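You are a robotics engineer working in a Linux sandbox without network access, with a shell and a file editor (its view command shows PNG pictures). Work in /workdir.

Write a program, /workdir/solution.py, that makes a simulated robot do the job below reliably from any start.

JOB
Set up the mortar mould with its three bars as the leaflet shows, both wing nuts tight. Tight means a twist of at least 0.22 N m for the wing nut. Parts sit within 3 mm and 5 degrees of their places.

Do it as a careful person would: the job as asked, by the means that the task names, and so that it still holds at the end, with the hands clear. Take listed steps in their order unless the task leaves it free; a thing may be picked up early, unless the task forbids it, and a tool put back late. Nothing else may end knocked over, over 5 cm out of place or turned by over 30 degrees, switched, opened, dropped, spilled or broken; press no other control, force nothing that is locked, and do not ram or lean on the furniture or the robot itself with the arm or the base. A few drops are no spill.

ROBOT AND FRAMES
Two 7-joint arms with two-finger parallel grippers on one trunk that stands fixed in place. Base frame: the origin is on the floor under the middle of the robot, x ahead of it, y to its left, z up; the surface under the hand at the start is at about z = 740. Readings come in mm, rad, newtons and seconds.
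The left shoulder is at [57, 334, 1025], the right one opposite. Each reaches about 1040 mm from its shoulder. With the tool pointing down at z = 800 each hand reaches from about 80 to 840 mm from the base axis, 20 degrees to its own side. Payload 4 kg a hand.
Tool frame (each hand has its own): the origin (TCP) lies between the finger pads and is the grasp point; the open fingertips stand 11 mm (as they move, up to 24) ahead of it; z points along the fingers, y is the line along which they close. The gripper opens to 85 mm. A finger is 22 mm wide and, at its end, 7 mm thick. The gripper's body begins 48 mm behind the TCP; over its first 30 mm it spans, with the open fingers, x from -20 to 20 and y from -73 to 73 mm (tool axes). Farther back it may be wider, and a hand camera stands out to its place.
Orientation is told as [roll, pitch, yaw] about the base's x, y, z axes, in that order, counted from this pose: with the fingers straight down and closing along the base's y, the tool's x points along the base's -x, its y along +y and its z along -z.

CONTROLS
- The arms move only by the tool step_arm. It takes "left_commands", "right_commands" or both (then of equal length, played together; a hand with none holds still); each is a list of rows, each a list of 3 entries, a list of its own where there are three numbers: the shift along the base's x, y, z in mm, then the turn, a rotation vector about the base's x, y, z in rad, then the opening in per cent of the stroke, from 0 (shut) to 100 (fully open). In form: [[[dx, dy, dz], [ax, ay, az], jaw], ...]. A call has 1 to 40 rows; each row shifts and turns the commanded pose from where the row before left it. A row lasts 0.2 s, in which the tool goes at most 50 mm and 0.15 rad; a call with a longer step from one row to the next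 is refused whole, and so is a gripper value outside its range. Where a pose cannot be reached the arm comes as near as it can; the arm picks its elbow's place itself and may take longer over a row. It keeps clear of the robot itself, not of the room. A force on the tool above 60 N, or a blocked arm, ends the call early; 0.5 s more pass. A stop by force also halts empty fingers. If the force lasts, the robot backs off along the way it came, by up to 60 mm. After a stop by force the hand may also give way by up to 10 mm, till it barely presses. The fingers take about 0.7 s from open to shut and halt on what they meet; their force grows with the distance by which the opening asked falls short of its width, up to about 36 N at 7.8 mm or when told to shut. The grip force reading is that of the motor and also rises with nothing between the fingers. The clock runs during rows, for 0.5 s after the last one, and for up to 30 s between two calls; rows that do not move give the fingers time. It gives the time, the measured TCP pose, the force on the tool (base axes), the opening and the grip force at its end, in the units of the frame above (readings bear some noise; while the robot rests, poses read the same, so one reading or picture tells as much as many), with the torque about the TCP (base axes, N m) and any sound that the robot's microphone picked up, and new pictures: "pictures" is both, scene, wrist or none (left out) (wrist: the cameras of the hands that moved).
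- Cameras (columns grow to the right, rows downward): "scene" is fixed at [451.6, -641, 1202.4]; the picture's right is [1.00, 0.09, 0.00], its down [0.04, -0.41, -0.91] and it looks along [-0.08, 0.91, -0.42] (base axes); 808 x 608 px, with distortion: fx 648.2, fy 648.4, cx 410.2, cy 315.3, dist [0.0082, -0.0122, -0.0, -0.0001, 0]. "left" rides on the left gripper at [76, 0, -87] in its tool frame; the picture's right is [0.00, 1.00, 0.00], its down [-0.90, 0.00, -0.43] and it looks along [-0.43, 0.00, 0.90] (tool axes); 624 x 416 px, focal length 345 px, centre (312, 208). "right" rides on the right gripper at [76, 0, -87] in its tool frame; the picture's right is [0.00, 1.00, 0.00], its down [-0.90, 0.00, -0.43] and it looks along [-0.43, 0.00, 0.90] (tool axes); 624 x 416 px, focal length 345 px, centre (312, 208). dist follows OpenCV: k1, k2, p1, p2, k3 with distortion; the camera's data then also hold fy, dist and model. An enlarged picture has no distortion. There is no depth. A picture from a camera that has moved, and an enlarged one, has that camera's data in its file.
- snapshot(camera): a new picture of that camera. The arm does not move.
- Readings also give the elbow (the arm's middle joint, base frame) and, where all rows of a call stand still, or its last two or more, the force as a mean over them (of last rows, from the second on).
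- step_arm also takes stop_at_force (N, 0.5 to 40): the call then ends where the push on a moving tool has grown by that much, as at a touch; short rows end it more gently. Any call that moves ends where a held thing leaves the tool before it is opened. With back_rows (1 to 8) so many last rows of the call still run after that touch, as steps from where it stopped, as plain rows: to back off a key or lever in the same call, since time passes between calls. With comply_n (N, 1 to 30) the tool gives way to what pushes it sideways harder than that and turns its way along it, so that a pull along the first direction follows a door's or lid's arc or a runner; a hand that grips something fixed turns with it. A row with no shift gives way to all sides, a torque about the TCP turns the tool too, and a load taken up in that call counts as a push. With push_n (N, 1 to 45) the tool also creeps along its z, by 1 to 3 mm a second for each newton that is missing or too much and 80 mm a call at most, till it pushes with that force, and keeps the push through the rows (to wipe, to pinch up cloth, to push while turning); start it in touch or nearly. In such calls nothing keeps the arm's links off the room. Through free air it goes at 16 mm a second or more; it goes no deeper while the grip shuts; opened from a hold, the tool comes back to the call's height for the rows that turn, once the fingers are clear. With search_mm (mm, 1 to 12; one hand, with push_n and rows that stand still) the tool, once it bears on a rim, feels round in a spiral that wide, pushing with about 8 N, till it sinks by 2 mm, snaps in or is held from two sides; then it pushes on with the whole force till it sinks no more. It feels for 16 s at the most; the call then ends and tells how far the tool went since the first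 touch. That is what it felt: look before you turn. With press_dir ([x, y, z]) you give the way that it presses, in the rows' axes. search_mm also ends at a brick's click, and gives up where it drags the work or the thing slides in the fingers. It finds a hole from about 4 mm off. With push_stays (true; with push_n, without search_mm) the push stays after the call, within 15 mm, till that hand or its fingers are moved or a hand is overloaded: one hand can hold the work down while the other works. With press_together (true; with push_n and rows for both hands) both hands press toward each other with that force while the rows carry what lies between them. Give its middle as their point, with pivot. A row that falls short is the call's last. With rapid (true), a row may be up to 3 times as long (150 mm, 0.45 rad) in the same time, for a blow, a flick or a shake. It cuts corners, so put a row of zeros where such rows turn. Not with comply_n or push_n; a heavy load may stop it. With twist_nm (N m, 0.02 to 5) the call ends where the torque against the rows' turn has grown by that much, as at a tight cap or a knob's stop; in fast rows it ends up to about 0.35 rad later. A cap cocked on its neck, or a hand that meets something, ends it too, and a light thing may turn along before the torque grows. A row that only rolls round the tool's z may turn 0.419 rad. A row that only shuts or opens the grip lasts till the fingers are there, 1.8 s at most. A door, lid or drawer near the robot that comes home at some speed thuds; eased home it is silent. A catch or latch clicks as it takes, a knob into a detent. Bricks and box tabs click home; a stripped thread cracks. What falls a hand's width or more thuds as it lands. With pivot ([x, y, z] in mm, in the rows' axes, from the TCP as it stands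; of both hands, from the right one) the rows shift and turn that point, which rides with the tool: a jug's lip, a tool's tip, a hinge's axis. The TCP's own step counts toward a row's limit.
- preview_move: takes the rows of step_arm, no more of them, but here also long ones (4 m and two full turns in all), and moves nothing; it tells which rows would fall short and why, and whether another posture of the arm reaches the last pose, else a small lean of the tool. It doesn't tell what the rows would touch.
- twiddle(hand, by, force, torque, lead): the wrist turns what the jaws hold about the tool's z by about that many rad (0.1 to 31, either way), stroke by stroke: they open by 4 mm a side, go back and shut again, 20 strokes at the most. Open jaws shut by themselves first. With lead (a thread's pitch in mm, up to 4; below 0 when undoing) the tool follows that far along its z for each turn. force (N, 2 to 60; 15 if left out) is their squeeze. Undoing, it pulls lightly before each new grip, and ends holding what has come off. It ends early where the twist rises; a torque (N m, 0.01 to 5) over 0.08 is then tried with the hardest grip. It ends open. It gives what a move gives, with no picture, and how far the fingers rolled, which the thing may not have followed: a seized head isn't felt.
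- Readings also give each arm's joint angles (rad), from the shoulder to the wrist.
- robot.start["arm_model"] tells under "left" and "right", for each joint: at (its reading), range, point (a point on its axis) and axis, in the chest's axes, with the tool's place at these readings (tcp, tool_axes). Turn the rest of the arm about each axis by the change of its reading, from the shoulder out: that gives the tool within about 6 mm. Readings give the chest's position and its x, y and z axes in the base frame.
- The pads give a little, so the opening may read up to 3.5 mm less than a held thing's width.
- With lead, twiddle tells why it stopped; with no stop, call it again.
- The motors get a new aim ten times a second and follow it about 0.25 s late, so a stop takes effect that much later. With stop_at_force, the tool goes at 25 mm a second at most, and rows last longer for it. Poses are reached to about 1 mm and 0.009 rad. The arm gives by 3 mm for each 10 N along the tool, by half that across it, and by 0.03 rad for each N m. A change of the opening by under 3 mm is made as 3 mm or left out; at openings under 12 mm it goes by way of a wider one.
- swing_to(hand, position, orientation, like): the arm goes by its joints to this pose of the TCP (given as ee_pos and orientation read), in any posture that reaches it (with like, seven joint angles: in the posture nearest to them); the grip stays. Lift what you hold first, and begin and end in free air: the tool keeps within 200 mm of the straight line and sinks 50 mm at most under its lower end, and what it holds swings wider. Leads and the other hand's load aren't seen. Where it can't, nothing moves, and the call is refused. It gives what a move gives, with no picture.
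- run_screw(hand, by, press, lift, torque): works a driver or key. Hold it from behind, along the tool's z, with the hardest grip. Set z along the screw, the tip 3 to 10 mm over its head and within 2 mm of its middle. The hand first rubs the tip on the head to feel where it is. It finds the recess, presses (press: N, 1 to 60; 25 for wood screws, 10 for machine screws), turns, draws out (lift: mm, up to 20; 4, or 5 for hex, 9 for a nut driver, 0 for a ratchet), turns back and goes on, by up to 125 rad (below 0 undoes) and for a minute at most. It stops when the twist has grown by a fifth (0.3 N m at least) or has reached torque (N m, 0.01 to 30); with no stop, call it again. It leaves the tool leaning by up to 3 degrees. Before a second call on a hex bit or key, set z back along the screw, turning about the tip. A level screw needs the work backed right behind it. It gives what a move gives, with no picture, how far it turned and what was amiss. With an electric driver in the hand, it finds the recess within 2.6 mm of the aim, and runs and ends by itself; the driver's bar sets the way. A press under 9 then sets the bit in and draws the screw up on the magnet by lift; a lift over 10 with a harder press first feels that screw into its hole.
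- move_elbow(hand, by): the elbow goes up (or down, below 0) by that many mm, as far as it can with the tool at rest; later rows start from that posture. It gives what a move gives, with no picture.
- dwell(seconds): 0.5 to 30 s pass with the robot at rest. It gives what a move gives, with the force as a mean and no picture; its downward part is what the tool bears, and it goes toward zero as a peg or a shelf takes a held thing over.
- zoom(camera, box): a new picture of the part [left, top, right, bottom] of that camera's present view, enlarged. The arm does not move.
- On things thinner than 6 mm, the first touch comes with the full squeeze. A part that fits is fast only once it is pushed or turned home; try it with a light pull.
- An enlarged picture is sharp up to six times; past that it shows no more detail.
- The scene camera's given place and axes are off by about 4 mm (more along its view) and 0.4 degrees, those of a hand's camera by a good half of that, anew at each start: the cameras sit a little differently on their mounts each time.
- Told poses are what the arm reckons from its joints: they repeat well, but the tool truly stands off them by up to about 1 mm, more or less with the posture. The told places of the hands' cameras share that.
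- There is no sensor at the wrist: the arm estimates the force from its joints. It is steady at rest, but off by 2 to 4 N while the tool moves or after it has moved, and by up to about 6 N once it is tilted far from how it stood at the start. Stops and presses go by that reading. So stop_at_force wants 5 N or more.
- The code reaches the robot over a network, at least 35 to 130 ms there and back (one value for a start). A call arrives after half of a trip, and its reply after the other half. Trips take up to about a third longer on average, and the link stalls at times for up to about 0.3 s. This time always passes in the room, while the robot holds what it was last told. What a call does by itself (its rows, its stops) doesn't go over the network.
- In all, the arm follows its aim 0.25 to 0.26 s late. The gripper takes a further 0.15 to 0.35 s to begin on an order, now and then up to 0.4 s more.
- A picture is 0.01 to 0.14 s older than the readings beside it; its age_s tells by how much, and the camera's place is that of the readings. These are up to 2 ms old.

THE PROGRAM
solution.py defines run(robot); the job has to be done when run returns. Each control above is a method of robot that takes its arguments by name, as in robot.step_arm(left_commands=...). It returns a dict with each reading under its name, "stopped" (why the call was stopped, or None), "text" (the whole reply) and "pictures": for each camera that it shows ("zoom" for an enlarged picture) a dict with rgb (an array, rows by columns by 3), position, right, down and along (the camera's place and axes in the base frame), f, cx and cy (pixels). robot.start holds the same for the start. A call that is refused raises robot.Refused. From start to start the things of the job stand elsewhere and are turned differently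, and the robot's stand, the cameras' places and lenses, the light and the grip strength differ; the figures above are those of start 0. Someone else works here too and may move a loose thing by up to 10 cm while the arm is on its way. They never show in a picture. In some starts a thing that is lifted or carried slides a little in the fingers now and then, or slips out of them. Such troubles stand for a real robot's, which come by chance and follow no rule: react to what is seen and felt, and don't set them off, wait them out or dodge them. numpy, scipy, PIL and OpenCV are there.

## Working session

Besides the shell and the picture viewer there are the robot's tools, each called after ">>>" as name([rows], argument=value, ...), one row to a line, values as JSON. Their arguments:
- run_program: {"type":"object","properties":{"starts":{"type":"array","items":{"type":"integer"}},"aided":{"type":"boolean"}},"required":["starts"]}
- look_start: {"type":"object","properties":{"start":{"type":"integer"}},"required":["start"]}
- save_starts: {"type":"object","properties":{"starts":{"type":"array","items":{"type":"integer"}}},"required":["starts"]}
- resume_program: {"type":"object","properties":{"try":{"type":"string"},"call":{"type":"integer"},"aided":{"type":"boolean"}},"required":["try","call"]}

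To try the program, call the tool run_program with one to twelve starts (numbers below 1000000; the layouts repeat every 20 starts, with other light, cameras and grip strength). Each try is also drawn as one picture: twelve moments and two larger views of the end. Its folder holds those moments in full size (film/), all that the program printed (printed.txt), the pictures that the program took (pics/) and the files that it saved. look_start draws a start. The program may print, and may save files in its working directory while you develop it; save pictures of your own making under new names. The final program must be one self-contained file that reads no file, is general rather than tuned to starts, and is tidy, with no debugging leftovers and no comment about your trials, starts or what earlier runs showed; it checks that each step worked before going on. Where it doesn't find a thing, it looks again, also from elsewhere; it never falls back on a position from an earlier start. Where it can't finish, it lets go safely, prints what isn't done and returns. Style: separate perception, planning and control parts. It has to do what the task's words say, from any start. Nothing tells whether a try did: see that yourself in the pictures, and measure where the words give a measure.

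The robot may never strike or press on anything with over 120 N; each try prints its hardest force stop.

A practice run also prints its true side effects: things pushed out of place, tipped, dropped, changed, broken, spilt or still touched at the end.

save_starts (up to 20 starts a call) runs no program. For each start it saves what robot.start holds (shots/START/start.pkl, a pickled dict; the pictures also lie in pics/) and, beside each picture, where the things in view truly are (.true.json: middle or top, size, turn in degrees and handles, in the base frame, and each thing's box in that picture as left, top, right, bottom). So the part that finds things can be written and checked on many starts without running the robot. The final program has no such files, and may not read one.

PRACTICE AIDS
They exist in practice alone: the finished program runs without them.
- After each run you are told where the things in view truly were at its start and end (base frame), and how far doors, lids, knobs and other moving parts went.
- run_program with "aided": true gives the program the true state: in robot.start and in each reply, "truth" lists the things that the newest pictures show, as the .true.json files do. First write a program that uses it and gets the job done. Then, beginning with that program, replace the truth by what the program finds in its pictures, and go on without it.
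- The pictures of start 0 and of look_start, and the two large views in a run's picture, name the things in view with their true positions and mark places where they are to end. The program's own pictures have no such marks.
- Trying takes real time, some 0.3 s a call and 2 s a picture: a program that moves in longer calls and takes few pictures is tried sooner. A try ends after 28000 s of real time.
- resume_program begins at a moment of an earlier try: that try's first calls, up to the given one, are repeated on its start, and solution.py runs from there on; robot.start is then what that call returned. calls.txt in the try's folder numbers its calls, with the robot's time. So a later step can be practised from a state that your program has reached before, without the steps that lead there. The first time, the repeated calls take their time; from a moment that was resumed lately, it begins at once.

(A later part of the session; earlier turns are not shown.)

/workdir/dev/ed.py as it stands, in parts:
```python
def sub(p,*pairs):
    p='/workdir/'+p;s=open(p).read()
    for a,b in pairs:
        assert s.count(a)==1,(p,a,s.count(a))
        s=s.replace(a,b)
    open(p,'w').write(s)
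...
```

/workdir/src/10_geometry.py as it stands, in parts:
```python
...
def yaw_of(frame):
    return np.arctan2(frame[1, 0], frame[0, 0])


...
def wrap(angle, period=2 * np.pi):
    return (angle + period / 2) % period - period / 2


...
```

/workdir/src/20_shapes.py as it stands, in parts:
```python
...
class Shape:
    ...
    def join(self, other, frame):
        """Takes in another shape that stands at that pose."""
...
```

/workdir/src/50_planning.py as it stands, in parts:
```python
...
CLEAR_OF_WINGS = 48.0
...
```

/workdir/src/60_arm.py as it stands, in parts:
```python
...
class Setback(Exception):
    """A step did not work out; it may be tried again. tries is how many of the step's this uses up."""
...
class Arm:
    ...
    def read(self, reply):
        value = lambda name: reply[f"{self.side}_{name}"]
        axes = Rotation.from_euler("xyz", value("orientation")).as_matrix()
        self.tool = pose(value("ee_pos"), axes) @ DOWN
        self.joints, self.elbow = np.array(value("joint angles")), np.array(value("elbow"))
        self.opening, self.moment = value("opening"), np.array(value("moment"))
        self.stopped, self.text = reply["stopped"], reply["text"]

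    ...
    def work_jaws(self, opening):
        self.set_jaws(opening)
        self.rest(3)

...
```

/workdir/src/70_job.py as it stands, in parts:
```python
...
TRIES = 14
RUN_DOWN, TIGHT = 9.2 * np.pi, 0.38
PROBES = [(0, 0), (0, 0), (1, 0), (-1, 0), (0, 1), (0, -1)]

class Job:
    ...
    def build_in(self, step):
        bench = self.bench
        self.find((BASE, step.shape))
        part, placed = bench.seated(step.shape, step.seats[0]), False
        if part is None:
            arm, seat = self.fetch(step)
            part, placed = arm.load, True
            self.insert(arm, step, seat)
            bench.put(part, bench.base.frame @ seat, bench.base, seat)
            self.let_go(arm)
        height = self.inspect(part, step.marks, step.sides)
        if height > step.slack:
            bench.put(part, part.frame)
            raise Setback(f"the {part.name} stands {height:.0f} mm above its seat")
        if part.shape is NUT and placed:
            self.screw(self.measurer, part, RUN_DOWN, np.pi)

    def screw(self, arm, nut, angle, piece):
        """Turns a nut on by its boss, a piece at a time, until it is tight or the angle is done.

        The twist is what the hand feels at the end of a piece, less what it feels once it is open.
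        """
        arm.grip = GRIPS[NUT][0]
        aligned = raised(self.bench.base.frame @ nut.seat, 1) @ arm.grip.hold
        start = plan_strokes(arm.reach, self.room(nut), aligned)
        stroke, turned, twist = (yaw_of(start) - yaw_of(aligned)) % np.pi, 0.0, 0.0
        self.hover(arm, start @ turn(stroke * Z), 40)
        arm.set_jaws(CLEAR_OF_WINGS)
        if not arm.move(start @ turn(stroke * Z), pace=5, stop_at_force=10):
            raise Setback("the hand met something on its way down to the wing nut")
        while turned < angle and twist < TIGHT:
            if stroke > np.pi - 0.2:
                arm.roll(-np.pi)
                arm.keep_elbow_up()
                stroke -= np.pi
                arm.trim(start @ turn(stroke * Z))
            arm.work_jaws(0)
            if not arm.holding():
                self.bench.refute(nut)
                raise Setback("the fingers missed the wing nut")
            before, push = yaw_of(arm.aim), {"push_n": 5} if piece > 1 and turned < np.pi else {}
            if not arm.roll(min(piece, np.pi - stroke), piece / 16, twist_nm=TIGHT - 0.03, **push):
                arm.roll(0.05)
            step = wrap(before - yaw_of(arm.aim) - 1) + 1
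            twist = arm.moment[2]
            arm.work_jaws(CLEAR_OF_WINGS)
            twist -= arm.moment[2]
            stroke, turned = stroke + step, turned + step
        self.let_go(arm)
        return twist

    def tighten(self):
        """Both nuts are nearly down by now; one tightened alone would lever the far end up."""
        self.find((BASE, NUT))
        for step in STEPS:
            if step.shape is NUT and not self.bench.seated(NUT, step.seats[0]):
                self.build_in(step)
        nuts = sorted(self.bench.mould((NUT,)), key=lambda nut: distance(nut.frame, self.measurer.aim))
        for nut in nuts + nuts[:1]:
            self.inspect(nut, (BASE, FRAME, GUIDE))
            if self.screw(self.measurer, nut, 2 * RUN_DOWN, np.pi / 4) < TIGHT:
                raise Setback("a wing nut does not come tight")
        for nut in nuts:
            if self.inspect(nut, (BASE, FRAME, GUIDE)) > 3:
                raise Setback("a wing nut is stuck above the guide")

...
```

>>> resume_program(try="045_start41", call=600, aided=true)

```text
start 41: the program ran to its end; ended at 1280 s after 9 calls; force stops 0; side effects: none; picture: runs/046_start41/film.png
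truly, at the start (base frame, mm): mould base middle [537.0, 61.0, 788.0], turned -90.0 degrees; grooved wall middle [449.0, 318.0, 760.0], turned -29.0 degrees; grooved wall middle [337.0, 364.0, 760.0], turned 92.0 degrees; brass divider middle [395.0, -122.0, 766.0], turned -75.0 degrees; brass divider middle [406.0, -165.0, 766.0], turned -75.0 degrees; brass divider middle [418.0, -207.0, 766.0], turned -75.0 degrees; brass divider middle [429.0, -250.0, 766.0], turned -75.0 degrees; red hopper frame middle [609.0, 395.0, 748.0], turned -105.0 degrees; blue bar guide middle [384.0, 98.0, 746.0], turned -104.0 degrees; black collared bar middle [546.0, -182.0, 788.0], turned -60.0 degrees; yellow collared bar middle [573.0, -229.0, 788.0], turned -60.0 degrees; black collared bar middle [518.0, -134.0, 788.0], turned -60.0 degrees; wing nut middle [472.0, -331.0, 748.0], turned -96.0 degrees; wing nut middle [319.0, -84.0, 748.0], turned -120.0 degrees; divider holder middle [412.0, -186.0, 749.0], turned -75.0 degrees; bar holder middle [546.0, -182.0, 756.0], turned -60.0 degrees
truly, at the end (base frame, mm): mould base middle [537.0, 60.0, 788.0], turned -90.0 degrees; grooved wall middle [511.0, 60.0, 772.0], turned -90.0 degrees; grooved wall middle [563.0, 60.0, 772.0], turned 90.0 degrees; brass divider middle [538.0, 37.0, 772.0], turned -90.0 degrees; brass divider middle [536.0, -11.0, 772.0], turned -90.0 degrees; brass divider middle [538.0, 84.0, 772.0], turned -90.0 degrees; red hopper frame middle [537.0, 60.0, 800.0], turned -90.0 degrees; blue bar guide middle [537.0, 60.0, 814.0], turned -90.0 degrees; black collared bar middle [546.0, -182.0, 788.0], turned -60.0 degrees; yellow collared bar middle [573.0, -229.0, 788.0], turned -60.0 degrees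; black collared bar middle [518.0, -134.0, 788.0], turned -60.0 degrees; wing nut middle [537.0, -50.0, 832.0], turned 42.0 degrees; bar holder middle [546.0, -182.0, 756.0], turned -60.0 degrees; divider holder middle [412.0, -186.0, 749.0], turned -75.0 degrees; leaflet middle [785.0, 3.0, 873.0], turned -100.0 degrees; steel thumb nut middle [615.0, -555.0, 747.0], turned -90.0 degrees
start z 847.7 [537.3 -49.1] yaw 2.278 M [-0.14, 0.23, 0.0] F [-1.7, -1.0, 0.7] op 16.7 None
roll z 847.7 [537.1 -49.1] yaw 2.086 M [-0.23, -0.05, 0.02] F [-0.7, -0.3, -1.0] op 16.7 None
roll z 847.6 [537.1 -49.1] yaw 1.894 M [0.07, -0.03, 0.11] F [-0.1, -2.3, 0.1] op 16.7 None
roll z 847.6 [537.1 -49. ] yaw 1.697 M [0.15, 0.2, 0.04] F [0.4, -1.8, 0.2] op 16.7 None
roll z 847.6 [537.2 -48.9] yaw 1.499 M [0.09, -0.21, 0.0] F [-0.1, -3.0, 0.4] op 16.7 None
roll z 847.5 [537.2 -49. ] yaw 1.302 M [0.28, -0.01, -0.09] F [-1.0, -4.2, 0.3] op 16.7 None
roll z 847.5 [537.2 -48.9] yaw 1.106 M [-0.01, -0.25, -0.08] F [-1.3, -2.3, 0.2] op 16.7 None
roll z 847.4 [537.2 -49. ] yaw 0.907 M [0.22, -0.1, -0.03] F [0.1, -3.1, -0.9] op 16.7 None
roll z 847.4 [537.2 -49. ] yaw 0.712 M [0.19, 0.26, 0.1] F [1.8, -4.3, -0.4] op 16.7 None
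open z 847.9 [537.6 -48.7] yaw 0.712 M [0.06, 0.21, -0.07] F [1.8, 0.5, -1.5] op 47.3 None
{'name': 'red hopper frame', 'centre': [537.0, 60.0, 800.0], 'size': [244.0, 56.0, 16.0], 'yaw': -90.0, 'tilt': 0, 'foot_top_z': [792.0, 809.0]}
{'name': 'blue bar guide', 'centre': [537.0, 60.0, 814.0], 'size': [244.0, 18.0, 12.0], 'yaw': -90.0, 'tilt': 0, 'foot_top_z': [808.0, 821.0]}
{'name': 'wing nut', 'centre': [537.0, 171.0, 830.0], 'size': [40.0, 17.0, 21.0], 'yaw': -157.0, 'tilt': 0, 'foot_top_z': [820.0, 841.0]}
{'name': 'wing nut', 'centre': [537.0, -50.0, 832.0], 'size': [40.0, 17.0, 21.0], 'yaw': 42.0, 'tilt': 0, 'foot_top_z': [821.0, 842.0]}
```

```bash
cd /workdir && cat > solution.py <<'EOF'
import numpy as np
def run(robot):
    def show(tag,r):
        print(tag,'t',r['time'],'z %.1f'%r['left_ee_pos'][2],np.round(r['left_ee_pos'][:2],1),'yaw %.3f'%r['left_orientation'][2],'M',r['left_moment'],'F',r['left_ft_force'],'op',r['left_opening'],r['stopped'])
    show('start',robot.start)
    print(robot.start['text'])
    for i in range(3):
        show('rest',robot.step_arm(left_commands=[[[0,0,0],[0,0,0],0]]*3))
    show('dwell',robot.dwell(seconds=1))
    for i in range(3):
        show('open',robot.step_arm(left_commands=[[[0,0,0],[0,0,0],55]]*3))
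    show('dwell',robot.dwell(seconds=1))
EOF
grep -n "CLEAR_OF_WINGS" src/*.py | head -3; grep -n "def plan_strokes" -A22 src/50_planning.py
```

```text
src/50_planning.py:362:CLEAR_OF_WINGS = 48.0
src/50_planning.py:368:        least = min(room.clearance(raised(start, 4) @ turn(angle * Z), CLEAR_OF_WINGS)
src/70_job.py:353:        arm.set_jaws(CLEAR_OF_WINGS)
365:def plan_strokes(reach, room, tool):
366-    """The tool, turned about its z to where it has most ease and room for half a turn onward."""
367-    def trouble(start):
368-        least = min(room.clearance(raised(start, 4) @ turn(angle * Z), CLEAR_OF_WINGS)
369-                    for angle in np.linspace(0, np.pi, 7))
370-        off = abs(reach.roll(start) + np.pi / 2)
371-        return off + max(0.0, 6.0 - least) + 100 * (off > 1.1)
372-    return min((tool @ turn(angle * DEG * Z) for angle in range(0, 360, 10)), key=trouble)
373-
374-
375-@dataclass
376-class Step:
377-    """One part to build in. Its seats, in the base's frame, are all equally right; the marks are
378-    the parts that show where they are. It meets the mould at entry above its seat, may be let go
379-    once it is depth further in, and must then come to rest within slack of its seat.
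380-
381-    On the way it is looked at over the spot vantage, counted from the seat, for its end cannot be
382-    told from a hole or groove right behind it. Afterwards it is looked at from the sides, if any:
383-    seen edge-on, a plate that is stuck askew looks seated.
384-    """
385-    title: str
386-    shape: Shape
387-    seats: list
```

>>> resume_program(try="045_start41", call=601)

```text
start 41: the program ran to its end; ended at 1281 s after 8 calls; force stops 0; side effects: none; picture: runs/047_start41/film.png
truly, at the start (base frame, mm): mould base middle [537.0, 61.0, 788.0], turned -90.0 degrees; grooved wall middle [449.0, 318.0, 760.0], turned -29.0 degrees; grooved wall middle [337.0, 364.0, 760.0], turned 92.0 degrees; brass divider middle [395.0, -122.0, 766.0], turned -75.0 degrees; brass divider middle [406.0, -165.0, 766.0], turned -75.0 degrees; brass divider middle [418.0, -207.0, 766.0], turned -75.0 degrees; brass divider middle [429.0, -250.0, 766.0], turned -75.0 degrees; red hopper frame middle [609.0, 395.0, 748.0], turned -105.0 degrees; blue bar guide middle [384.0, 98.0, 746.0], turned -104.0 degrees; black collared bar middle [546.0, -182.0, 788.0], turned -60.0 degrees; yellow collared bar middle [573.0, -229.0, 788.0], turned -60.0 degrees; black collared bar middle [518.0, -134.0, 788.0], turned -60.0 degrees; wing nut middle [472.0, -331.0, 748.0], turned -96.0 degrees; wing nut middle [319.0, -84.0, 748.0], turned -120.0 degrees; divider holder middle [412.0, -186.0, 749.0], turned -75.0 degrees; bar holder middle [546.0, -182.0, 756.0], turned -60.0 degrees
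truly, at the end (base frame, mm): mould base middle [537.0, 60.0, 788.0], turned -90.0 degrees; grooved wall middle [511.0, 60.0, 772.0], turned -90.0 degrees; grooved wall middle [563.0, 60.0, 772.0], turned 90.0 degrees; brass divider middle [538.0, 84.0, 772.0], turned -90.0 degrees; red hopper frame middle [538.0, 60.0, 800.0], turned -90.0 degrees; blue bar guide middle [537.0, 60.0, 814.0], turned -90.0 degrees; black collared bar middle [546.0, -182.0, 788.0], turned -60.0 degrees; yellow collared bar middle [573.0, -229.0, 788.0], turned -60.0 degrees; black collared bar middle [518.0, -134.0, 788.0], turned -60.0 degrees; wing nut middle [537.0, -50.0, 832.0], turned 87.0 degrees; bar holder middle [546.0, -182.0, 756.0], turned -60.0 degrees; divider holder middle [412.0, -186.0, 749.0], turned -75.0 degrees; leaflet middle [785.0, 3.0, 873.0], turned -100.0 degrees; steel thumb nut middle [615.0, -555.0, 747.0], turned -90.0 degrees
start t 1270.4 z 847.5 [537.1 -49. ] yaw 1.499 M [0.21, 0.08, 0.14] F [-0.6, -1.4, -0.2] op 16.7 None
time: 1270.4
left_ee_pos: [537.1, -49.0, 847.5]
left_orientation: [-0.002, -0.002, 1.499]
left_ft_force: [-0.6, -1.4, -0.2]
left_moment: [0.21, 0.08, 0.14]
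left_opening: 16.7
left_finger_force: 40.0
left_joint angles: [0.513, 0.915, -0.346, 1.121, 0.3, 1.152, 0.789]
left_elbow: [351.9, 172.1, 1283.0]
right_ee_pos: [319.5, -439.9, 1040.0]
right_orientation: [0.004, 0.002, 3.14]
right_ft_force: [-2.2, -2.7, -2.2]
right_moment: [0.41, -0.39, 0.06]
right_opening: 85.1
right_finger_force: 0.1
right_joint angles: [-0.279, -0.047, 0.117, 1.927, 0.009, 1.258, 0.393]
right_elbow: [39.8, -329.7, 1445.0]
left joints allow a turn about the tool's z of: [2.618, -4.538]
chest position: [0.0, -0.1, 1024.9]
chest axes: [[1.0, 0.0, 0.0], [0.0, 1.0, 0.0], [0.0, 0.0, 1.0]]
rest t 1271.6 z 847.5 [537.2 -49. ] yaw 1.499 M [0.23, 0.12, 0.1] F [0.2, -0.5, -0.4] op 16.7 None
rest t 1272.8 z 847.5 [537.1 -49. ] yaw 1.498 M [0.24, 0.1, 0.09] F [0.4, -0.1, -0.7] op 16.7 None
rest t 1274.0 z 847.5 [537.1 -49. ] yaw 1.498 M [0.26, 0.1, 0.08] F [0.4, 0.0, -0.5] op 16.7 None
dwell t 1275.6 z 847.5 [537.1 -49. ] yaw 1.498 M [0.24, 0.09, 0.09] F [0.5, 0.2, -0.6] op 16.7 None
open t 1277.2 z 847.5 [537.1 -49. ] yaw 1.498 M [0.23, 0.1, 0.09] F [0.5, 0.2, -0.7] op 47.3 None
open t 1278.4 z 847.5 [537.1 -49. ] yaw 1.498 M [0.24, 0.11, 0.09] F [0.6, 0.2, -0.7] op 47.3 None
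open t 1279.5 z 847.5 [537.1 -49. ] yaw 1.498 M [0.23, 0.1, 0.09] F [0.6, 0.2, -0.8] op 47.3 None
dwell t 1281.1 z 847.5 [537.1 -49. ] yaw 1.498 M [0.23, 0.09, 0.09] F [0.5, 0.2, -0.7] op 47.3 None
```

```bash
cd /workdir && cat > solution.py <<'EOF'
import numpy as np
def run(robot):
    def show(tag,r):
        print(tag,'t',r['time'],'z %.1f'%r['left_ee_pos'][2],np.round(r['left_ee_pos'][:2],1),'yaw %.3f'%r['left_orientation'][2],'M',r['left_moment'],'F',r['left_ft_force'],'op',r['left_opening'],r['stopped'])
    show('start',robot.start)
    for i in range(2):
        show('dwell',robot.dwell(seconds=0.5))
EOF
sed -n 595,608p runs/045_start41/calls.txt; ls runs/045_start41/pics | sed -n '/^6[0-9][0-9]_.*png/p' | tr '\n' ' '; cmp runs/045_start41/solution.py good_045.py
```

```text
595 1254.6 s step_arm
596 1257.6 s step_arm
597 1257.7 s snapshot
598 1261.8 s step_arm
599 1264.4 s step_arm
600 1266.2 s step_arm
601 1270.4 s step_arm
602 1272.0 s step_arm
603 1273.8 s step_arm
604 1275.2 s step_arm
605 1276.9 s step_arm
606 1280.1 s step_arm
607 1280.2 s snapshot
608 1284.2 s step_arm
651_left.png 661_left.png 672_left.png 674_left.png 679_right.png 683_right.png 685_right.png 691_right.png 693_right.png 
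```

>>> resume_program(try="045_start41", call=602)

```text
start 41: the program ran to its end; ended at 1274 s after 2 calls; force stops 0; side effects: none; picture: runs/048_start41/film.png
truly, at the start (base frame, mm): mould base middle [537.0, 61.0, 788.0], turned -90.0 degrees; grooved wall middle [449.0, 318.0, 760.0], turned -29.0 degrees; grooved wall middle [337.0, 364.0, 760.0], turned 92.0 degrees; brass divider middle [395.0, -122.0, 766.0], turned -75.0 degrees; brass divider middle [406.0, -165.0, 766.0], turned -75.0 degrees; brass divider middle [418.0, -207.0, 766.0], turned -75.0 degrees; brass divider middle [429.0, -250.0, 766.0], turned -75.0 degrees; red hopper frame middle [609.0, 395.0, 748.0], turned -105.0 degrees; blue bar guide middle [384.0, 98.0, 746.0], turned -104.0 degrees; black collared bar middle [546.0, -182.0, 788.0], turned -60.0 degrees; yellow collared bar middle [573.0, -229.0, 788.0], turned -60.0 degrees; black collared bar middle [518.0, -134.0, 788.0], turned -60.0 degrees; wing nut middle [472.0, -331.0, 748.0], turned -96.0 degrees; wing nut middle [319.0, -84.0, 748.0], turned -120.0 degrees; divider holder middle [412.0, -186.0, 749.0], turned -75.0 degrees; bar holder middle [546.0, -182.0, 756.0], turned -60.0 degrees
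truly, at the end (base frame, mm): mould base middle [537.0, 60.0, 788.0], turned -90.0 degrees; grooved wall middle [511.0, 60.0, 772.0], turned -90.0 degrees; grooved wall middle [563.0, 60.0, 772.0], turned 90.0 degrees; brass divider middle [538.0, 84.0, 772.0], turned -90.0 degrees; red hopper frame middle [538.0, 60.0, 800.0], turned -90.0 degrees; blue bar guide middle [537.0, 60.0, 814.0], turned -90.0 degrees; black collared bar middle [546.0, -182.0, 788.0], turned -60.0 degrees; yellow collared bar middle [573.0, -229.0, 788.0], turned -60.0 degrees; black collared bar middle [518.0, -134.0, 788.0], turned -60.0 degrees; wing nut middle [537.0, -50.0, 832.0], turned 87.0 degrees; bar holder middle [546.0, -182.0, 756.0], turned -60.0 degrees; divider holder middle [412.0, -186.0, 749.0], turned -75.0 degrees; leaflet middle [785.0, 3.0, 873.0], turned -100.0 degrees; steel thumb nut middle [615.0, -555.0, 747.0], turned -90.0 degrees
start t 1272.0 z 847.5 [537.2 -48.6] yaw 1.499 M [-0.07, 0.12, -0.24] F [0.8, 0.2, -0.7] op 48.4 None
dwell t 1273.1 z 847.5 [537.2 -48.6] yaw 1.499 M [-0.08, 0.14, -0.24] F [0.8, 0.3, -0.7] op 48.4 None
dwell t 1274.2 z 847.5 [537.2 -48.6] yaw 1.499 M [-0.08, 0.13, -0.25] F [0.8, 0.3, -0.7] op 48.4 None
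```

```bash
cd /workdir && cat > solution.py <<'EOF'
import numpy as np
def run(robot):
    def step(rows,**k): return robot.step_arm(left_commands=rows,**k)
    def roll(a,n,jaw=0,**k): return step([[[0,0,0],[0,0,-a/n],jaw]]*n,**k)
    def nut(r):
        return [(t['centre'][2],t['yaw']) for t in r.get('truth',[]) if (t['name']=='wing nut' and t['centre'][1]<0) or t['name']=='mould base']
    total=0
    for stroke in range(5):
        out=[]
        done=0
        for i in range(16):
            r=roll(np.pi/16,4);done+=np.pi/16;total+=np.pi/16
            m=r['left_moment'][2]
            if m>0.25:
                s=robot.snapshot(camera='left');out.append('%.2f[%.0f %s]'%(m,np.degrees(r['left_orientation'][2]),nut(s)))
            else: out.append('%.2f'%m)
            if m>0.85:break
        print('stroke',stroke,' '.join(out),r['stopped'])
        r=step([[[0,0,0],[0,0,0],56]]*3,pictures='wrist');print(' open',r['left_moment'],nut(r),np.degrees(r['left_orientation'][2]))
        if m>0.85:break
        roll(-done,8,56);r=step([[[0,0,0],[0,0,0],0]]*3);print(' shut',r['left_moment'],r['left_opening'])
EOF
```

```text
(no output)
```

>>> resume_program(try="045_start41", call=600, aided=true)

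```text
start 41: the program ran to its end; ended at 1338 s after 51 calls; force stops 0; side effects: none; picture: runs/049_start41/film.png
truly, at the start (base frame, mm): mould base middle [537.0, 61.0, 788.0], turned -90.0 degrees; grooved wall middle [449.0, 318.0, 760.0], turned -29.0 degrees; grooved wall middle [337.0, 364.0, 760.0], turned 92.0 degrees; brass divider middle [395.0, -122.0, 766.0], turned -75.0 degrees; brass divider middle [406.0, -165.0, 766.0], turned -75.0 degrees; brass divider middle [418.0, -207.0, 766.0], turned -75.0 degrees; brass divider middle [429.0, -250.0, 766.0], turned -75.0 degrees; red hopper frame middle [609.0, 395.0, 748.0], turned -105.0 degrees; blue bar guide middle [384.0, 98.0, 746.0], turned -104.0 degrees; black collared bar middle [546.0, -182.0, 788.0], turned -60.0 degrees; yellow collared bar middle [573.0, -229.0, 788.0], turned -60.0 degrees; black collared bar middle [518.0, -134.0, 788.0], turned -60.0 degrees; wing nut middle [472.0, -331.0, 748.0], turned -96.0 degrees; wing nut middle [319.0, -84.0, 748.0], turned -120.0 degrees; divider holder middle [412.0, -186.0, 749.0], turned -75.0 degrees; bar holder middle [546.0, -182.0, 756.0], turned -60.0 degrees
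truly, at the end (base frame, mm): mould base middle [537.0, 61.0, 788.0], turned -90.0 degrees; grooved wall middle [511.0, 60.0, 772.0], turned -90.0 degrees; grooved wall middle [563.0, 60.0, 772.0], turned 90.0 degrees; brass divider middle [538.0, 37.0, 772.0], turned -90.0 degrees; brass divider middle [536.0, -11.0, 772.0], turned -90.0 degrees; brass divider middle [538.0, 84.0, 772.0], turned -90.0 degrees; red hopper frame middle [537.0, 60.0, 800.0], turned -90.0 degrees; blue bar guide middle [537.0, 60.0, 814.0], turned -90.0 degrees; black collared bar middle [546.0, -182.0, 788.0], turned -60.0 degrees; yellow collared bar middle [573.0, -229.0, 788.0], turned -60.0 degrees; black collared bar middle [518.0, -134.0, 788.0], turned -60.0 degrees; wing nut middle [538.0, 171.0, 830.0], turned -157.0 degrees; wing nut middle [537.0, -49.0, 830.0], turned 90.0 degrees; bar holder middle [546.0, -182.0, 756.0], turned -60.0 degrees; divider holder middle [412.0, -186.0, 749.0], turned -75.0 degrees; leaflet middle [785.0, 3.0, 873.0], turned -100.0 degrees
stroke 0 0.02 0.11 0.04 0.00 -0.09 -0.08 0.11 0.06 -0.03 0.00 -0.06 0.05 0.17 0.08 0.04 0.12 None
 open [0.03, 0.03, 0.03] [(788.0, -90.0), (831.0, -48.0)] -49.388961940276964
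 shut [-0.03, -0.08, 0.02] 16.7
stroke 1 -0.11 0.08 0.27[97 [(788.0, -90.0), (831.0, -82.0)]] -0.02 0.21 0.22 0.13 0.24 0.28[30 [(788.0, -90.0), (831.0, -149.0)]] 0.07 0.19 0.12 0.08 0.03 0.05 0.18 None
 open [-0.05, -0.33, -0.1] [(788.0, -90.0), (831.0, 133.0)] -49.10248304271155
 shut [-0.01, 0.16, -0.02] 16.7
stroke 2 0.09 0.13 0.33[97 [(788.0, -90.0), (831.0, 103.0)]] 0.23 0.15 0.26[64 [(788.0, -90.0), (830.0, 90.0)]] 1.64[55 [(788.0, -90.0), (830.0, 90.0)]] None
 open [0.03, -0.1, -0.02] [(788.0, -90.0), (830.0, 90.0)] 52.31104669544416
```

```bash
cd /workdir && tail -16 runs/049_start41/calls.txt; grep -h "screwed" runs/04[12]_start*/log.txt | awk '{print $5}' | sort -n | tr '\n' ' '; grep -n "def nut_shape" -A16 src/25_models.py; sed -n 180,228p src/50_planning.py
```

```text
636 1317.4 s step_arm
637 1318.8 s step_arm
638 1321.3 s step_arm
639 1324.5 s step_arm
640 1326.5 s step_arm
641 1327.9 s step_arm
642 1329.3 s step_arm
643 1330.7 s step_arm
644 1330.8 s snapshot
645 1332.2 s step_arm
646 1333.6 s step_arm
647 1335.0 s step_arm
648 1335.1 s snapshot
649 1336.5 s step_arm
650 1336.6 s snapshot
651 1338.2 s step_arm
-0.12 -0.09 -0.07 -0.05 -0.04 -0.04 -0.03 -0.02 -0.02 -0.01 0.01 0.01 0.01 0.01 0.02 0.02 0.03 0.03 0.03 0.05 0.07 0.07 0.09 0.09 0.09 0.11 0.12 0.28 0.38 0.39 0.40 0.40 0.40 0.41 0.42 0.44 0.44 0.44 0.47 0.47 0.48 0.49 0.51 0.59 0.60 0.63 0.64 0.65 0.68 0.71 0.72 0.72 0.73 0.74 0.74 0.75 0.77 0.77 0.81 0.82 0.84 0.85 0.86 0.88 0.89 0.90 0.92 0.99 1.01 1.01 64:def nut_shape():
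65-    """The wings stand along x."""
66-    shape = Shape("wing nut", 1.5).rod((0, 0), 0.2, BOSS_HEIGHT - 0.2, BOSS_RADIUS)
67-    shape.hole((0, 0, BOSS_HEIGHT - 0.2), 4.4).hole((0, 0, 0.2), 4.4, facing=-1)
68-    for yaw in (0, np.pi):
69-        shape.prism(WING, -2.1, 2.1, frame=turn(yaw * Z) @ turn(90 * DEG * X))
70-    return shape
71-
72-
73-def rack_shape():
74-    comb = [(-90, 0), (90, 0), (90, 18)]
75-    for x in RACK_SLOTS[::-1]:
76-        comb += [(x + 4.7, 18), (x + 4.7, HOLDER_FLOOR), (x - 4.7, HOLDER_FLOOR), (x - 4.7, 18)]
77-    return Shape("divider holder").prism(comb + [(-90, 18)], -30, 30, frame=turn(90 * DEG * X))
78-
79-
80-BASE, WALL, FRAME, GUIDE, NUT = base_shape(), wall_shape(), frame_shape(), guide_shape(), nut_shape()
    return [Grip(pinch((side * offset, 0, height), yaw * DEG, lean * tilt * DEG, width, floor),
                 width, width + spare, offset / 40 + tilt / 25)
            for yaw in yaws for offset in offsets for side in ((-1, 1) if offset else (1,))
            for tilt in tilts for lean in ((-1, 1) if tilt else (1,))]


GRIPS = {
    WALL: top_grips(12.0, 28, 15, (0, 180), (0, 20, 40)),
    DIVIDER: top_grips(8.0, 34, 27, (90, 270), tilts=(0, 10, 20)),
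    FRAME: top_grips(56.0, 10, 4, (0, 180), (0, 20, 40)),
    GUIDE: top_grips(18.0, 8, 3, (0, 180), (0, 20, 40)),
    NUT: top_grips(2 * BOSS_RADIUS, 8, 3, (0, 180), tilts=(0,), spare=14.0),
    **dict.fromkeys(BARS, top_grips(17.0, 68, 61, range(0, 360, 30), tilts=(0, 15, 30))),
}


@dataclass
class Pinch:
    """Another way to grip a part: a point between the pads, the way they close, the part's width
    there and how far the hand may lean."""
    contact: tuple
    axis: np.ndarray
    width: float
    lean: float = 90.0


PINCHES = {
    WALL: [Pinch((x, 0, 20), *across) for x in (0, -30, 30) for across in ((Y, 12.0), (Z, 40.0))],
    DIVIDER: [Pinch((0, 0, 26), Y, 46.7), Pinch((0, 0, 32), X, 7.7)]
    + [Pinch((0, y, 20), Z, 39.8) for y in (-6, 6)] + [Pinch((0, y, 20), X, 7.7) for y in (-16, 16)],
    FRAME: [Pinch((x, 0, 8), Y, 56.0) for x in (0, -40, 40)]
    + [Pinch((0, y, 8), *across) for y in (-24.5, 24.5) for across in ((Y, 7.0), (Z, 16.0))],
    GUIDE: [Pinch((x, 0, 6), *across) for x in (0, -30, 30, -65, 65) for across in ((Y, 18.0), (Z, 12.0))],
    NUT: [Pinch((0, 0, 18), X, 39.6), Pinch((0, 0, 6), Y, 2 * BOSS_RADIUS),
          Pinch((0, 0, 9), Z, 19.5, lean=15.0)],  # A pad that leans more would meet one wing alone.
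    **dict.fromkeys(BARS, [Pinch((0, 0, 67), turn(angle * DEG * Z)[:3, 0], 17.0) for angle in range(0, 180, 30)]),
}
LEANS = (0, -15, 15, -30, 30, -40, 40, -45, 45, -50, 50, -58, 58)

# The ways to leave a part on the table; a regrip in each of them leads on to an earlier one.
RESTS = {
    WALL: [pose(), on_end(WALL), LYING_WALL, LYING_WALL @ turn(np.pi * Z)],
    DIVIDER: [pose(), LYING_DIVIDER],
    FRAME: [pose(), on_end(FRAME), shift(0, 8, 28) @ ON_SIDE],
    GUIDE: [pose(), on_end(GUIDE), LYING_GUIDE],
    NUT: [pose(), LYING_NUT],
    **dict.fromkeys(BARS, [LYING_BAR]),
}
```

```bash
cd /workdir && cat > solution.py <<'EOF'
import numpy as np
def run(robot):
    def step(rows,**k):
        r=robot.step_arm(left_commands=rows,**k)
        for l in r['text'].split('\n'):
            if not l.startswith(('left','right','chest','time')) and l.strip():print('   TEXT',l[:150])
        return r
    def roll(a,n,jaw=0,**k): return step([[[0,0,0],[0,0,-a/n],jaw]]*n+[[[0,0,0],[0,0,0],jaw]],**k)
    def nut(r):
        return [(t['centre'][2],t['yaw']) for t in r.get('truth',[]) if (t['name']=='wing nut' and t['centre'][1]<0) or t['name']=='mould base']
    def show(r):
        s=robot.snapshot(camera='left')
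        print('hand %.1f'%np.degrees(r['left_orientation'][2]),'M',r['left_moment'],'F',r['left_ft_force'],'op',r['left_opening'],nut(s),r['stopped'])
    for i in range(30):
        r=roll(0.05,2);show(r)
        if r['left_moment'][2]>2.2 or r['stopped']:break
    print('undo')
    for i in range(16):
        r=roll(-0.12,3);show(r)
        if r['stopped']:break
    show(step([[[0,0,0],[0,0,0],56]]*3))
EOF
```

```text
(no output)
```

>>> resume_program(try="049_start41", call=644, aided=true)

```text
start 41: the program ran to its end; ended at 1381 s after 72 calls; force stops 0; side effects: none; picture: runs/050_start41/film.png
truly, at the start (base frame, mm): mould base middle [537.0, 61.0, 788.0], turned -90.0 degrees; grooved wall middle [449.0, 318.0, 760.0], turned -29.0 degrees; grooved wall middle [337.0, 364.0, 760.0], turned 92.0 degrees; brass divider middle [395.0, -122.0, 766.0], turned -75.0 degrees; brass divider middle [406.0, -165.0, 766.0], turned -75.0 degrees; brass divider middle [418.0, -207.0, 766.0], turned -75.0 degrees; brass divider middle [429.0, -250.0, 766.0], turned -75.0 degrees; red hopper frame middle [609.0, 395.0, 748.0], turned -105.0 degrees; blue bar guide middle [384.0, 98.0, 746.0], turned -104.0 degrees; black collared bar middle [546.0, -182.0, 788.0], turned -60.0 degrees; yellow collared bar middle [573.0, -229.0, 788.0], turned -60.0 degrees; black collared bar middle [518.0, -134.0, 788.0], turned -60.0 degrees; wing nut middle [472.0, -331.0, 748.0], turned -96.0 degrees; wing nut middle [319.0, -84.0, 748.0], turned -120.0 degrees; divider holder middle [412.0, -186.0, 749.0], turned -75.0 degrees; bar holder middle [546.0, -182.0, 756.0], turned -60.0 degrees
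truly, at the end (base frame, mm): mould base middle [537.0, 61.0, 788.0], turned -90.0 degrees; grooved wall middle [511.0, 61.0, 772.0], turned -90.0 degrees; grooved wall middle [563.0, 60.0, 772.0], turned 90.0 degrees; brass divider middle [538.0, 37.0, 772.0], turned -91.0 degrees; brass divider middle [536.0, -11.0, 772.0], turned -91.0 degrees; brass divider middle [538.0, 84.0, 772.0], turned -90.0 degrees; brass divider middle [538.0, 133.0, 772.0], turned 90.0 degrees; red hopper frame middle [538.0, 60.0, 800.0], turned -90.0 degrees; blue bar guide middle [537.0, 60.0, 814.0], turned -90.0 degrees; black collared bar middle [546.0, -182.0, 788.0], turned -60.0 degrees; yellow collared bar middle [573.0, -229.0, 788.0], turned -60.0 degrees; black collared bar middle [518.0, -134.0, 788.0], turned -60.0 degrees; wing nut middle [538.0, 171.0, 830.0], turned -157.0 degrees; wing nut middle [536.0, -49.0, 831.0], turned 176.0 degrees; bar holder middle [546.0, -182.0, 756.0], turned -60.0 degrees; divider holder middle [412.0, -186.0, 749.0], turned -75.0 degrees
 [(788.0, -90.0), (830.0, 90.0)] None
hand 63.2 M [0.08, -0.18, 0.3] F [0.0, -0.5, 1.7] op 16.7 [(788.0, -90.0), (830.0, 90.0)] None
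hand 60.8 M [-0.09, -0.13, 0.26] F [0.8, -1.5, -1.6] op 16.7 [(788.0, -90.0), (830.0, 90.0)] None
hand 58.8 M [-0.07, -0.05, 1.24] F [0.0, -0.4, 0.7] op 17.2 [(788.0, -90.0), (830.0, 90.0)] None
hand 57.3 M [-0.24, -0.15, 1.79] F [0.1, 0.0, -1.0] op 18.0 [(788.0, -90.0), (830.0, 90.0)] None
hand 54.5 M [-0.43, -0.19, 1.83] F [-0.2, 1.7, -0.6] op 19.6 [(788.0, -90.0), (830.0, 90.0)] None
hand 52.0 M [-0.29, -0.27, 1.74] F [-1.8, 0.2, -1.7] op 20.9 [(788.0, -90.0), (830.0, 90.0)] None
hand 49.4 M [0.36, -0.09, 2.12] F [-0.8, -1.9, -0.2] op 22.4 [(788.0, -90.0), (830.0, 89.0)] None
hand 46.9 M [0.22, -0.07, 2.33] F [-2.8, -1.7, 0.3] op 24.0 [(788.0, -91.0), (830.0, 89.0)] None
undo
hand 51.4 M [-0.27, -0.01, 1.11] F [-2.7, 1.4, 0.2] op 21.1 [(788.0, -91.0), (830.0, 89.0)] None
hand 57.8 M [0.19, -0.19, 0.86] F [-3.6, 0.5, -0.8] op 17.6 [(788.0, -91.0), (830.0, 89.0)] None
hand 63.0 M [0.03, -0.05, -0.08] F [-3.2, 2.6, -0.1] op 16.7 [(788.0, -91.0), (830.0, 91.0)] None
hand 70.2 M [0.09, 0.28, -0.19] F [-1.2, 1.1, 0.2] op 16.7 [(788.0, -91.0), (831.0, 98.0)] None
hand 76.9 M [-0.01, -0.07, -0.08] F [-1.9, 1.8, -1.1] op 16.7 [(788.0, -91.0), (831.0, 104.0)] None
hand 83.7 M [-0.13, 0.37, -0.11] F [-0.3, 3.3, 0.4] op 16.7 [(788.0, -91.0), (831.0, 110.0)] None
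hand 90.7 M [-0.09, -0.33, -0.04] F [-3.7, 1.6, -0.1] op 16.7 [(788.0, -91.0), (831.0, 117.0)] None
hand 97.4 M [-0.26, -0.02, 0.03] F [-2.3, 2.8, 0.2] op 16.7 [(788.0, -91.0), (831.0, 123.0)] None
hand 104.5 M [-0.12, -0.01, -0.08] F [-3.9, 2.5, -0.5] op 16.7 [(788.0, -91.0), (831.0, 130.0)] None
hand 111.5 M [-0.19, 0.29, 0.05] F [-1.9, 2.9, -2.7] op 16.7 [(788.0, -91.0), (831.0, 137.0)] None
hand 118.3 M [0.18, -0.12, 0.13] F [-4.2, 1.8, 0.4] op 16.7 [(788.0, -91.0), (831.0, 143.0)] None
hand 125.0 M [0.13, -0.21, 0.04] F [-3.2, 2.4, -0.2] op 16.7 [(788.0, -91.0), (831.0, 149.0)] None
hand 132.1 M [0.02, -0.06, 0.12] F [-3.5, 2.6, -0.4] op 16.7 [(788.0, -91.0), (831.0, 156.0)] None
hand 138.7 M [0.31, -0.03, -0.18] F [-2.8, 1.4, -2.1] op 16.7 [(788.0, -91.0), (831.0, 163.0)] None
hand 145.6 M [-0.09, -0.14, -0.15] F [-3.2, 1.4, -1.6] op 16.7 [(788.0, -91.0), (831.0, 169.0)] None
hand 152.6 M [0.03, -0.02, -0.11] F [-2.3, 0.4, 1.4] op 16.7 [(788.0, -90.0), (831.0, 176.0)] None
hand 152.9 M [-0.06, 0.29, -0.05] F [1.9, 1.9, -0.9] op 48.0 [(788.0, -90.0), (831.0, 176.0)] None
```

```bash
cd /workdir && cat > solution.py <<'EOF'
import numpy as np
def run(robot):
    def step(rows,**k):
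        r=robot.step_arm(left_commands=rows,**k)
        for l in r['text'].split('\n'):
            if not l.startswith(('left','right','chest','time')) and l.strip():print('   TEXT',l[:150])
        return r
    def roll(a,n,jaw=0,**k): return step([[[0,0,0],[0,0,-a/n],jaw]]*n,**k)
    def show(tag,r): print(tag,'t',r['time'],'hand %.1f'%np.degrees(r['left_orientation'][2]),'Mz',r['left_moment'][2],'op',r['left_opening'],r['stopped'])
    for pace,lim in ((0.049,0.6),(0.049,0.6),(0.049,0.6),(0.025,0.6),(0.025,0.6),(0.049,0.5)):
        show('roll %s %s'%(pace,lim),roll(pace*20,20,twist_nm=lim))
        show(' +.02',roll(0.02,1))
        show(' +.02',roll(0.02,1))
        show(' open',step([[[0,0,0],[0,0,0],56]]*3))
        if pace==0.025: roll(-0.3,2,56)
        show(' shut',step([[[0,0,0],[0,0,0],0]]*3))
    r=step([[[0,0,0],[0,0,0],56]]*3,pictures='wrist')
    print([(t['centre'],t['yaw']) for t in r['truth'] if t['name'] in('wing nut','mould base')])
EOF
```

```text
(no output)
```

>>> resume_program(try="049_start41", call=644, aided=true)

```text
start 41: the program ran to its end; ended at 1379 s after 33 calls; force stops 0; side effects: none; picture: runs/051_start41/film.png
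truly, at the start (base frame, mm): mould base middle [537.0, 61.0, 788.0], turned -90.0 degrees; grooved wall middle [449.0, 318.0, 760.0], turned -29.0 degrees; grooved wall middle [337.0, 364.0, 760.0], turned 92.0 degrees; brass divider middle [395.0, -122.0, 766.0], turned -75.0 degrees; brass divider middle [406.0, -165.0, 766.0], turned -75.0 degrees; brass divider middle [418.0, -207.0, 766.0], turned -75.0 degrees; brass divider middle [429.0, -250.0, 766.0], turned -75.0 degrees; red hopper frame middle [609.0, 395.0, 748.0], turned -105.0 degrees; blue bar guide middle [384.0, 98.0, 746.0], turned -104.0 degrees; black collared bar middle [546.0, -182.0, 788.0], turned -60.0 degrees; yellow collared bar middle [573.0, -229.0, 788.0], turned -60.0 degrees; black collared bar middle [518.0, -134.0, 788.0], turned -60.0 degrees; wing nut middle [472.0, -331.0, 748.0], turned -96.0 degrees; wing nut middle [319.0, -84.0, 748.0], turned -120.0 degrees; divider holder middle [412.0, -186.0, 749.0], turned -75.0 degrees; bar holder middle [546.0, -182.0, 756.0], turned -60.0 degrees
truly, at the end (base frame, mm): mould base middle [537.0, 61.0, 788.0], turned -90.0 degrees; grooved wall middle [511.0, 61.0, 772.0], turned -90.0 degrees; grooved wall middle [563.0, 60.0, 772.0], turned 90.0 degrees; brass divider middle [538.0, 37.0, 772.0], turned -90.0 degrees; brass divider middle [536.0, -11.0, 772.0], turned -90.0 degrees; brass divider middle [538.0, 84.0, 772.0], turned -90.0 degrees; red hopper frame middle [537.0, 60.0, 800.0], turned -90.0 degrees; blue bar guide middle [537.0, 60.0, 814.0], turned -90.0 degrees; black collared bar middle [546.0, -182.0, 788.0], turned -60.0 degrees; yellow collared bar middle [573.0, -229.0, 788.0], turned -60.0 degrees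; black collared bar middle [518.0, -134.0, 788.0], turned -60.0 degrees; wing nut middle [538.0, 171.0, 830.0], turned -157.0 degrees; wing nut middle [537.0, -49.0, 830.0], turned 90.0 degrees; bar holder middle [546.0, -182.0, 756.0], turned -60.0 degrees; divider holder middle [412.0, -186.0, 749.0], turned -75.0 degrees; leaflet middle [785.0, 3.0, 873.0], turned -100.0 degrees
one
 open t 1337.7 hand 57.2 Mz -0.02 op 48.0 None
 shut t 1339.9 hand 58.6 Mz 0.83 op 17.6 None
   TEXT stopped in row 2 (left hand): the torque grew by the amount asked; the commanded pose is now the measured one
roll 0.049 0.6 t 1340.9 hand 59.0 Mz 0.6 op 17.2 stopped in row 2 (left hand): the torque grew by the amount asked; the commanded pose is now the measured one
 +.02 t 1341.7 hand 58.7 Mz 1.14 op 17.2 None
 +.02 t 1342.4 hand 58.2 Mz 1.18 op 17.6 None
 open t 1344.2 hand 55.6 Mz 0.05 op 47.3 None
 shut t 1346.2 hand 57.5 Mz 1.15 op 18.0 None
   TEXT stopped in row 3 (left hand): the torque grew by the amount asked; the commanded pose is now the measured one
roll 0.049 0.6 t 1347.5 hand 55.0 Mz 1.13 op 19.1 stopped in row 3 (left hand): the torque grew by the amount asked; the commanded pose is now the measured one
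 +.02 t 1348.3 hand 54.7 Mz 1.49 op 19.6 None
 +.02 t 1349.1 hand 54.0 Mz 1.54 op 19.6 None
 open t 1350.9 hand 50.9 Mz 0.18 op 47.3 None
 shut t 1352.7 hand 53.0 Mz 1.14 op 20.5 None
   TEXT stopped in row 3 (left hand): the torque grew by the amount asked; the commanded pose is now the measured one
roll 0.025 0.6 t 1353.8 hand 54.3 Mz 1.14 op 19.6 stopped in row 3 (left hand): the torque grew by the amount asked; the commanded pose is now the measured one
 +.02 t 1354.6 hand 54.0 Mz 1.42 op 20.0 None
 +.02 t 1355.4 hand 53.4 Mz 1.74 op 20.0 None
 open t 1357.0 hand 50.3 Mz -0.1 op 47.5 None
 shut t 1359.8 hand 67.4 Mz 0.0 op 16.7 None
   TEXT stopped in row 7 (left hand): the torque grew by the amount asked; the commanded pose is now the measured one
roll 0.025 0.6 t 1362.8 hand 60.2 Mz 0.31 op 17.2 stopped in row 7 (left hand): the torque grew by the amount asked; the commanded pose is now the measured one
 +.02 t 1363.6 hand 59.9 Mz 0.52 op 17.2 None
 +.02 t 1364.4 hand 58.9 Mz 0.83 op 17.6 None
 open t 1366.2 hand 57.4 Mz 0.08 op 48.4 None
 shut t 1369.0 hand 74.8 Mz 0.12 op 16.7 None
   TEXT stopped in row 6 (left hand): the torque grew by the amount asked; the commanded pose is now the measured one
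roll 0.049 0.5 t 1371.7 hand 61.4 Mz 0.04 op 17.2 stopped in row 6 (left hand): the torque grew by the amount asked; the commanded pose is now the measured one
 +.02 t 1372.5 hand 61.1 Mz 0.42 op 17.2 None
 +.02 t 1373.4 hand 60.1 Mz 0.63 op 17.2 None
 open t 1375.0 hand 59.0 Mz 0.1 op 48.0 None
 shut t 1376.8 hand 59.8 Mz 0.42 op 17.2 None
[([537.0, 61.0, 788.0], -90.0), ([538.0, 171.0, 830.0], -157.0), ([537.0, -49.0, 830.0], 90.0)]
```

```bash
cd /workdir && cat dev/ed.py | head -20 && python3 - <<'EOF'
exec(open('/workdir/dev/ed.py').read())
sub(J,
("RUN_DOWN, TIGHT = 9.2 * np.pi, 0.38\n",
 "RUN_DOWN = 9.2 * np.pi\nSNUG, TIGHT = 0.38, 0.7  # N m as felt; the arm's estimate of a twist can be some 0.3 off.\n"),
("self.screw(self.measurer, part, RUN_DOWN, np.pi)","self.screw(self.measurer, part, RUN_DOWN, np.pi, SNUG)"),
('''    def screw(self, arm, nut, angle, piece):
        """Turns a nut on by its boss, a piece at a time, until it is tight or the angle is done.

        The twist is what the hand feels at the end of a piece, less what it feels once it is open.
        """''',
'''    def screw(self, arm, nut, angle, piece, limit):
        """Turns a nut on by its boss, a piece at a time, until the twist is at the limit or the angle is done.

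        Once the nut is down, the pads slip until a finger bears on a wing and the piece is stopped.
        The twist is what the hand feels then, less what it feels once it is open.
        """'''),
("while turned < angle and twist < TIGHT:","while turned < angle and twist < limit:"),
('''            if not arm.roll(min(piece, np.pi - stroke), piece / 16, twist_nm=TIGHT - 0.03, **push):
                arm.roll(0.05)
            step = wrap(before - yaw_of(arm.aim) - 1) + 1
            twist = arm.moment[2]
            arm.work_jaws(CLEAR_OF_WINGS)
            twist -= arm.moment[2]
''',
'''            stopped = not arm.roll(min(piece, np.pi - stroke), piece / 16, twist_nm=0.9 * limit, **push)
            if stopped:
                arm.roll(0.06)
            step, felt = wrap(before - yaw_of(arm.aim) - 1) + 1, arm.moment[2]
            arm.work_jaws(CLEAR_OF_WINGS)
            twist = felt - arm.moment[2] if stopped else 0.0
'''),
('''            if self.screw(self.measurer, nut, 2 * RUN_DOWN, np.pi / 4) < TIGHT:
                raise Setback("a wing nut does not come tight")
''',
'''            twist = self.screw(self.measurer, nut, 2 * RUN_DOWN, np.pi / 4, TIGHT)
            if twist < TIGHT:
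                raise Setback("a wing nut does not come tight")
            print(f"Wing nut {nuts.index(nut) + 1} holds against {twist:.1f} N m.")
'''))
EOF
grep -n "class Thing" -B2 -A12 src/*.py | head -30; sed -n 335,372p src/40_bench.py; grep -n "release" src/50_planning.py
```

```text
def sub(p,*pairs):
    p='/workdir/'+p;s=open(p).read()
    for a,b in pairs:
        assert s.count(a)==1,(p,a,s.count(a))
        s=s.replace(a,b)
    open(p,'w').write(s)
def cut(p,a,b,new):
    p='/workdir/'+p;s=open(p).read();i=s.index(a);j=s.index(b,i) if b else len(s);open(p,'w').write(s[:i]+new+s[j:])
B='src/40_bench.py';Pn='src/50_planning.py';A='src/60_arm.py';J='src/70_job.py';M='src/25_models.py';V='src/30_vision.py';S='src/35_search.py';H='dev/harness.py'
src/40_bench.py-54-
src/40_bench.py-55-@dataclass(eq=False)
src/40_bench.py:56:class Thing:
src/40_bench.py-57-    """If it stands in a holder or in the mould, seat is its pose in that holder's frame."""
src/40_bench.py-58-    shape: Shape
src/40_bench.py-59-    frame: np.ndarray = None
src/40_bench.py-60-    holder: "Thing" = None
src/40_bench.py-61-    seat: np.ndarray = None
src/40_bench.py-62-
src/40_bench.py-63-    @property
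src/40_bench.py-64-    def name(self):
src/40_bench.py-65-        return self.shape.name
src/40_bench.py-66-
src/40_bench.py-67-    def solids(self):
src/40_bench.py-68-        return self.shape.solids_at(self.frame)
                         reaches=(4, 3, 2), trials=trials)
                     for trials in (lattice((3, 0.5), 0, (2, 1), 0, (0.04, 0.02), 0),
                                    lattice((8, 1), 0, (12, 1.5), 0, (0.24, 0.03), 0)))
        found = far if far.support > near.support + 0.08 else near
        thing.frame = found.frame if found.support >= self.GONE else expected
        return found.support >= self.GONE

    def fit_over_seat(self, part, views):
        """Fits a part that is in its seat, or stuck on the way there; a nut may be turned any way."""
        def fitted(spread, rise, yaw=0):
            return fit(part.shape, self.base.frame @ part.seat @ turn(yaw * DEG * Z), views, spread,
                       self.solids(part), trials=lattice(0, 0, (rise, 1), 0, 0, 0) + rise * np.eye(6)[2])

        if part.shape is NUT:
            return best_of(fitted(ON_STUD, 10, yaw) for yaw in range(0, 180, 12))
        home, stuck = fitted(IN_SEAT, 0), fitted(OVER_SEAT, 15)
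        return stuck if 0.85 * stuck.support > home.support else home

    def above_seat(self, part, views):
        """How far a part stands above its seat; None if it is not seen there."""
        found = self.fit_over_seat(part, views)
        if found.support < (0.58 if part.shape is NUT else 0.42):  # A bare stud looks half like a nut.
            self.refute(part)
            return None
        part.frame = found.frame
        if part.shape is NUT:
            part.seat = level(*place_of(part.seat), yaw_of(inverse(self.base.frame) @ found.frame))
        return (part.skin() - apply(self.base.frame @ part.seat, part.shape.skin))[:, 2].max()
167:    def release(self):
321:                cost += cramp(goal @ take.grip.hold, take.grip, take.grip.release)
```

```bash
cd /workdir && ./build && ./devsol
```

```text
2224 solution.py
exec(open('/workdir/dev/harness.py').read())
def run(robot):
    dev_run(robot)
```

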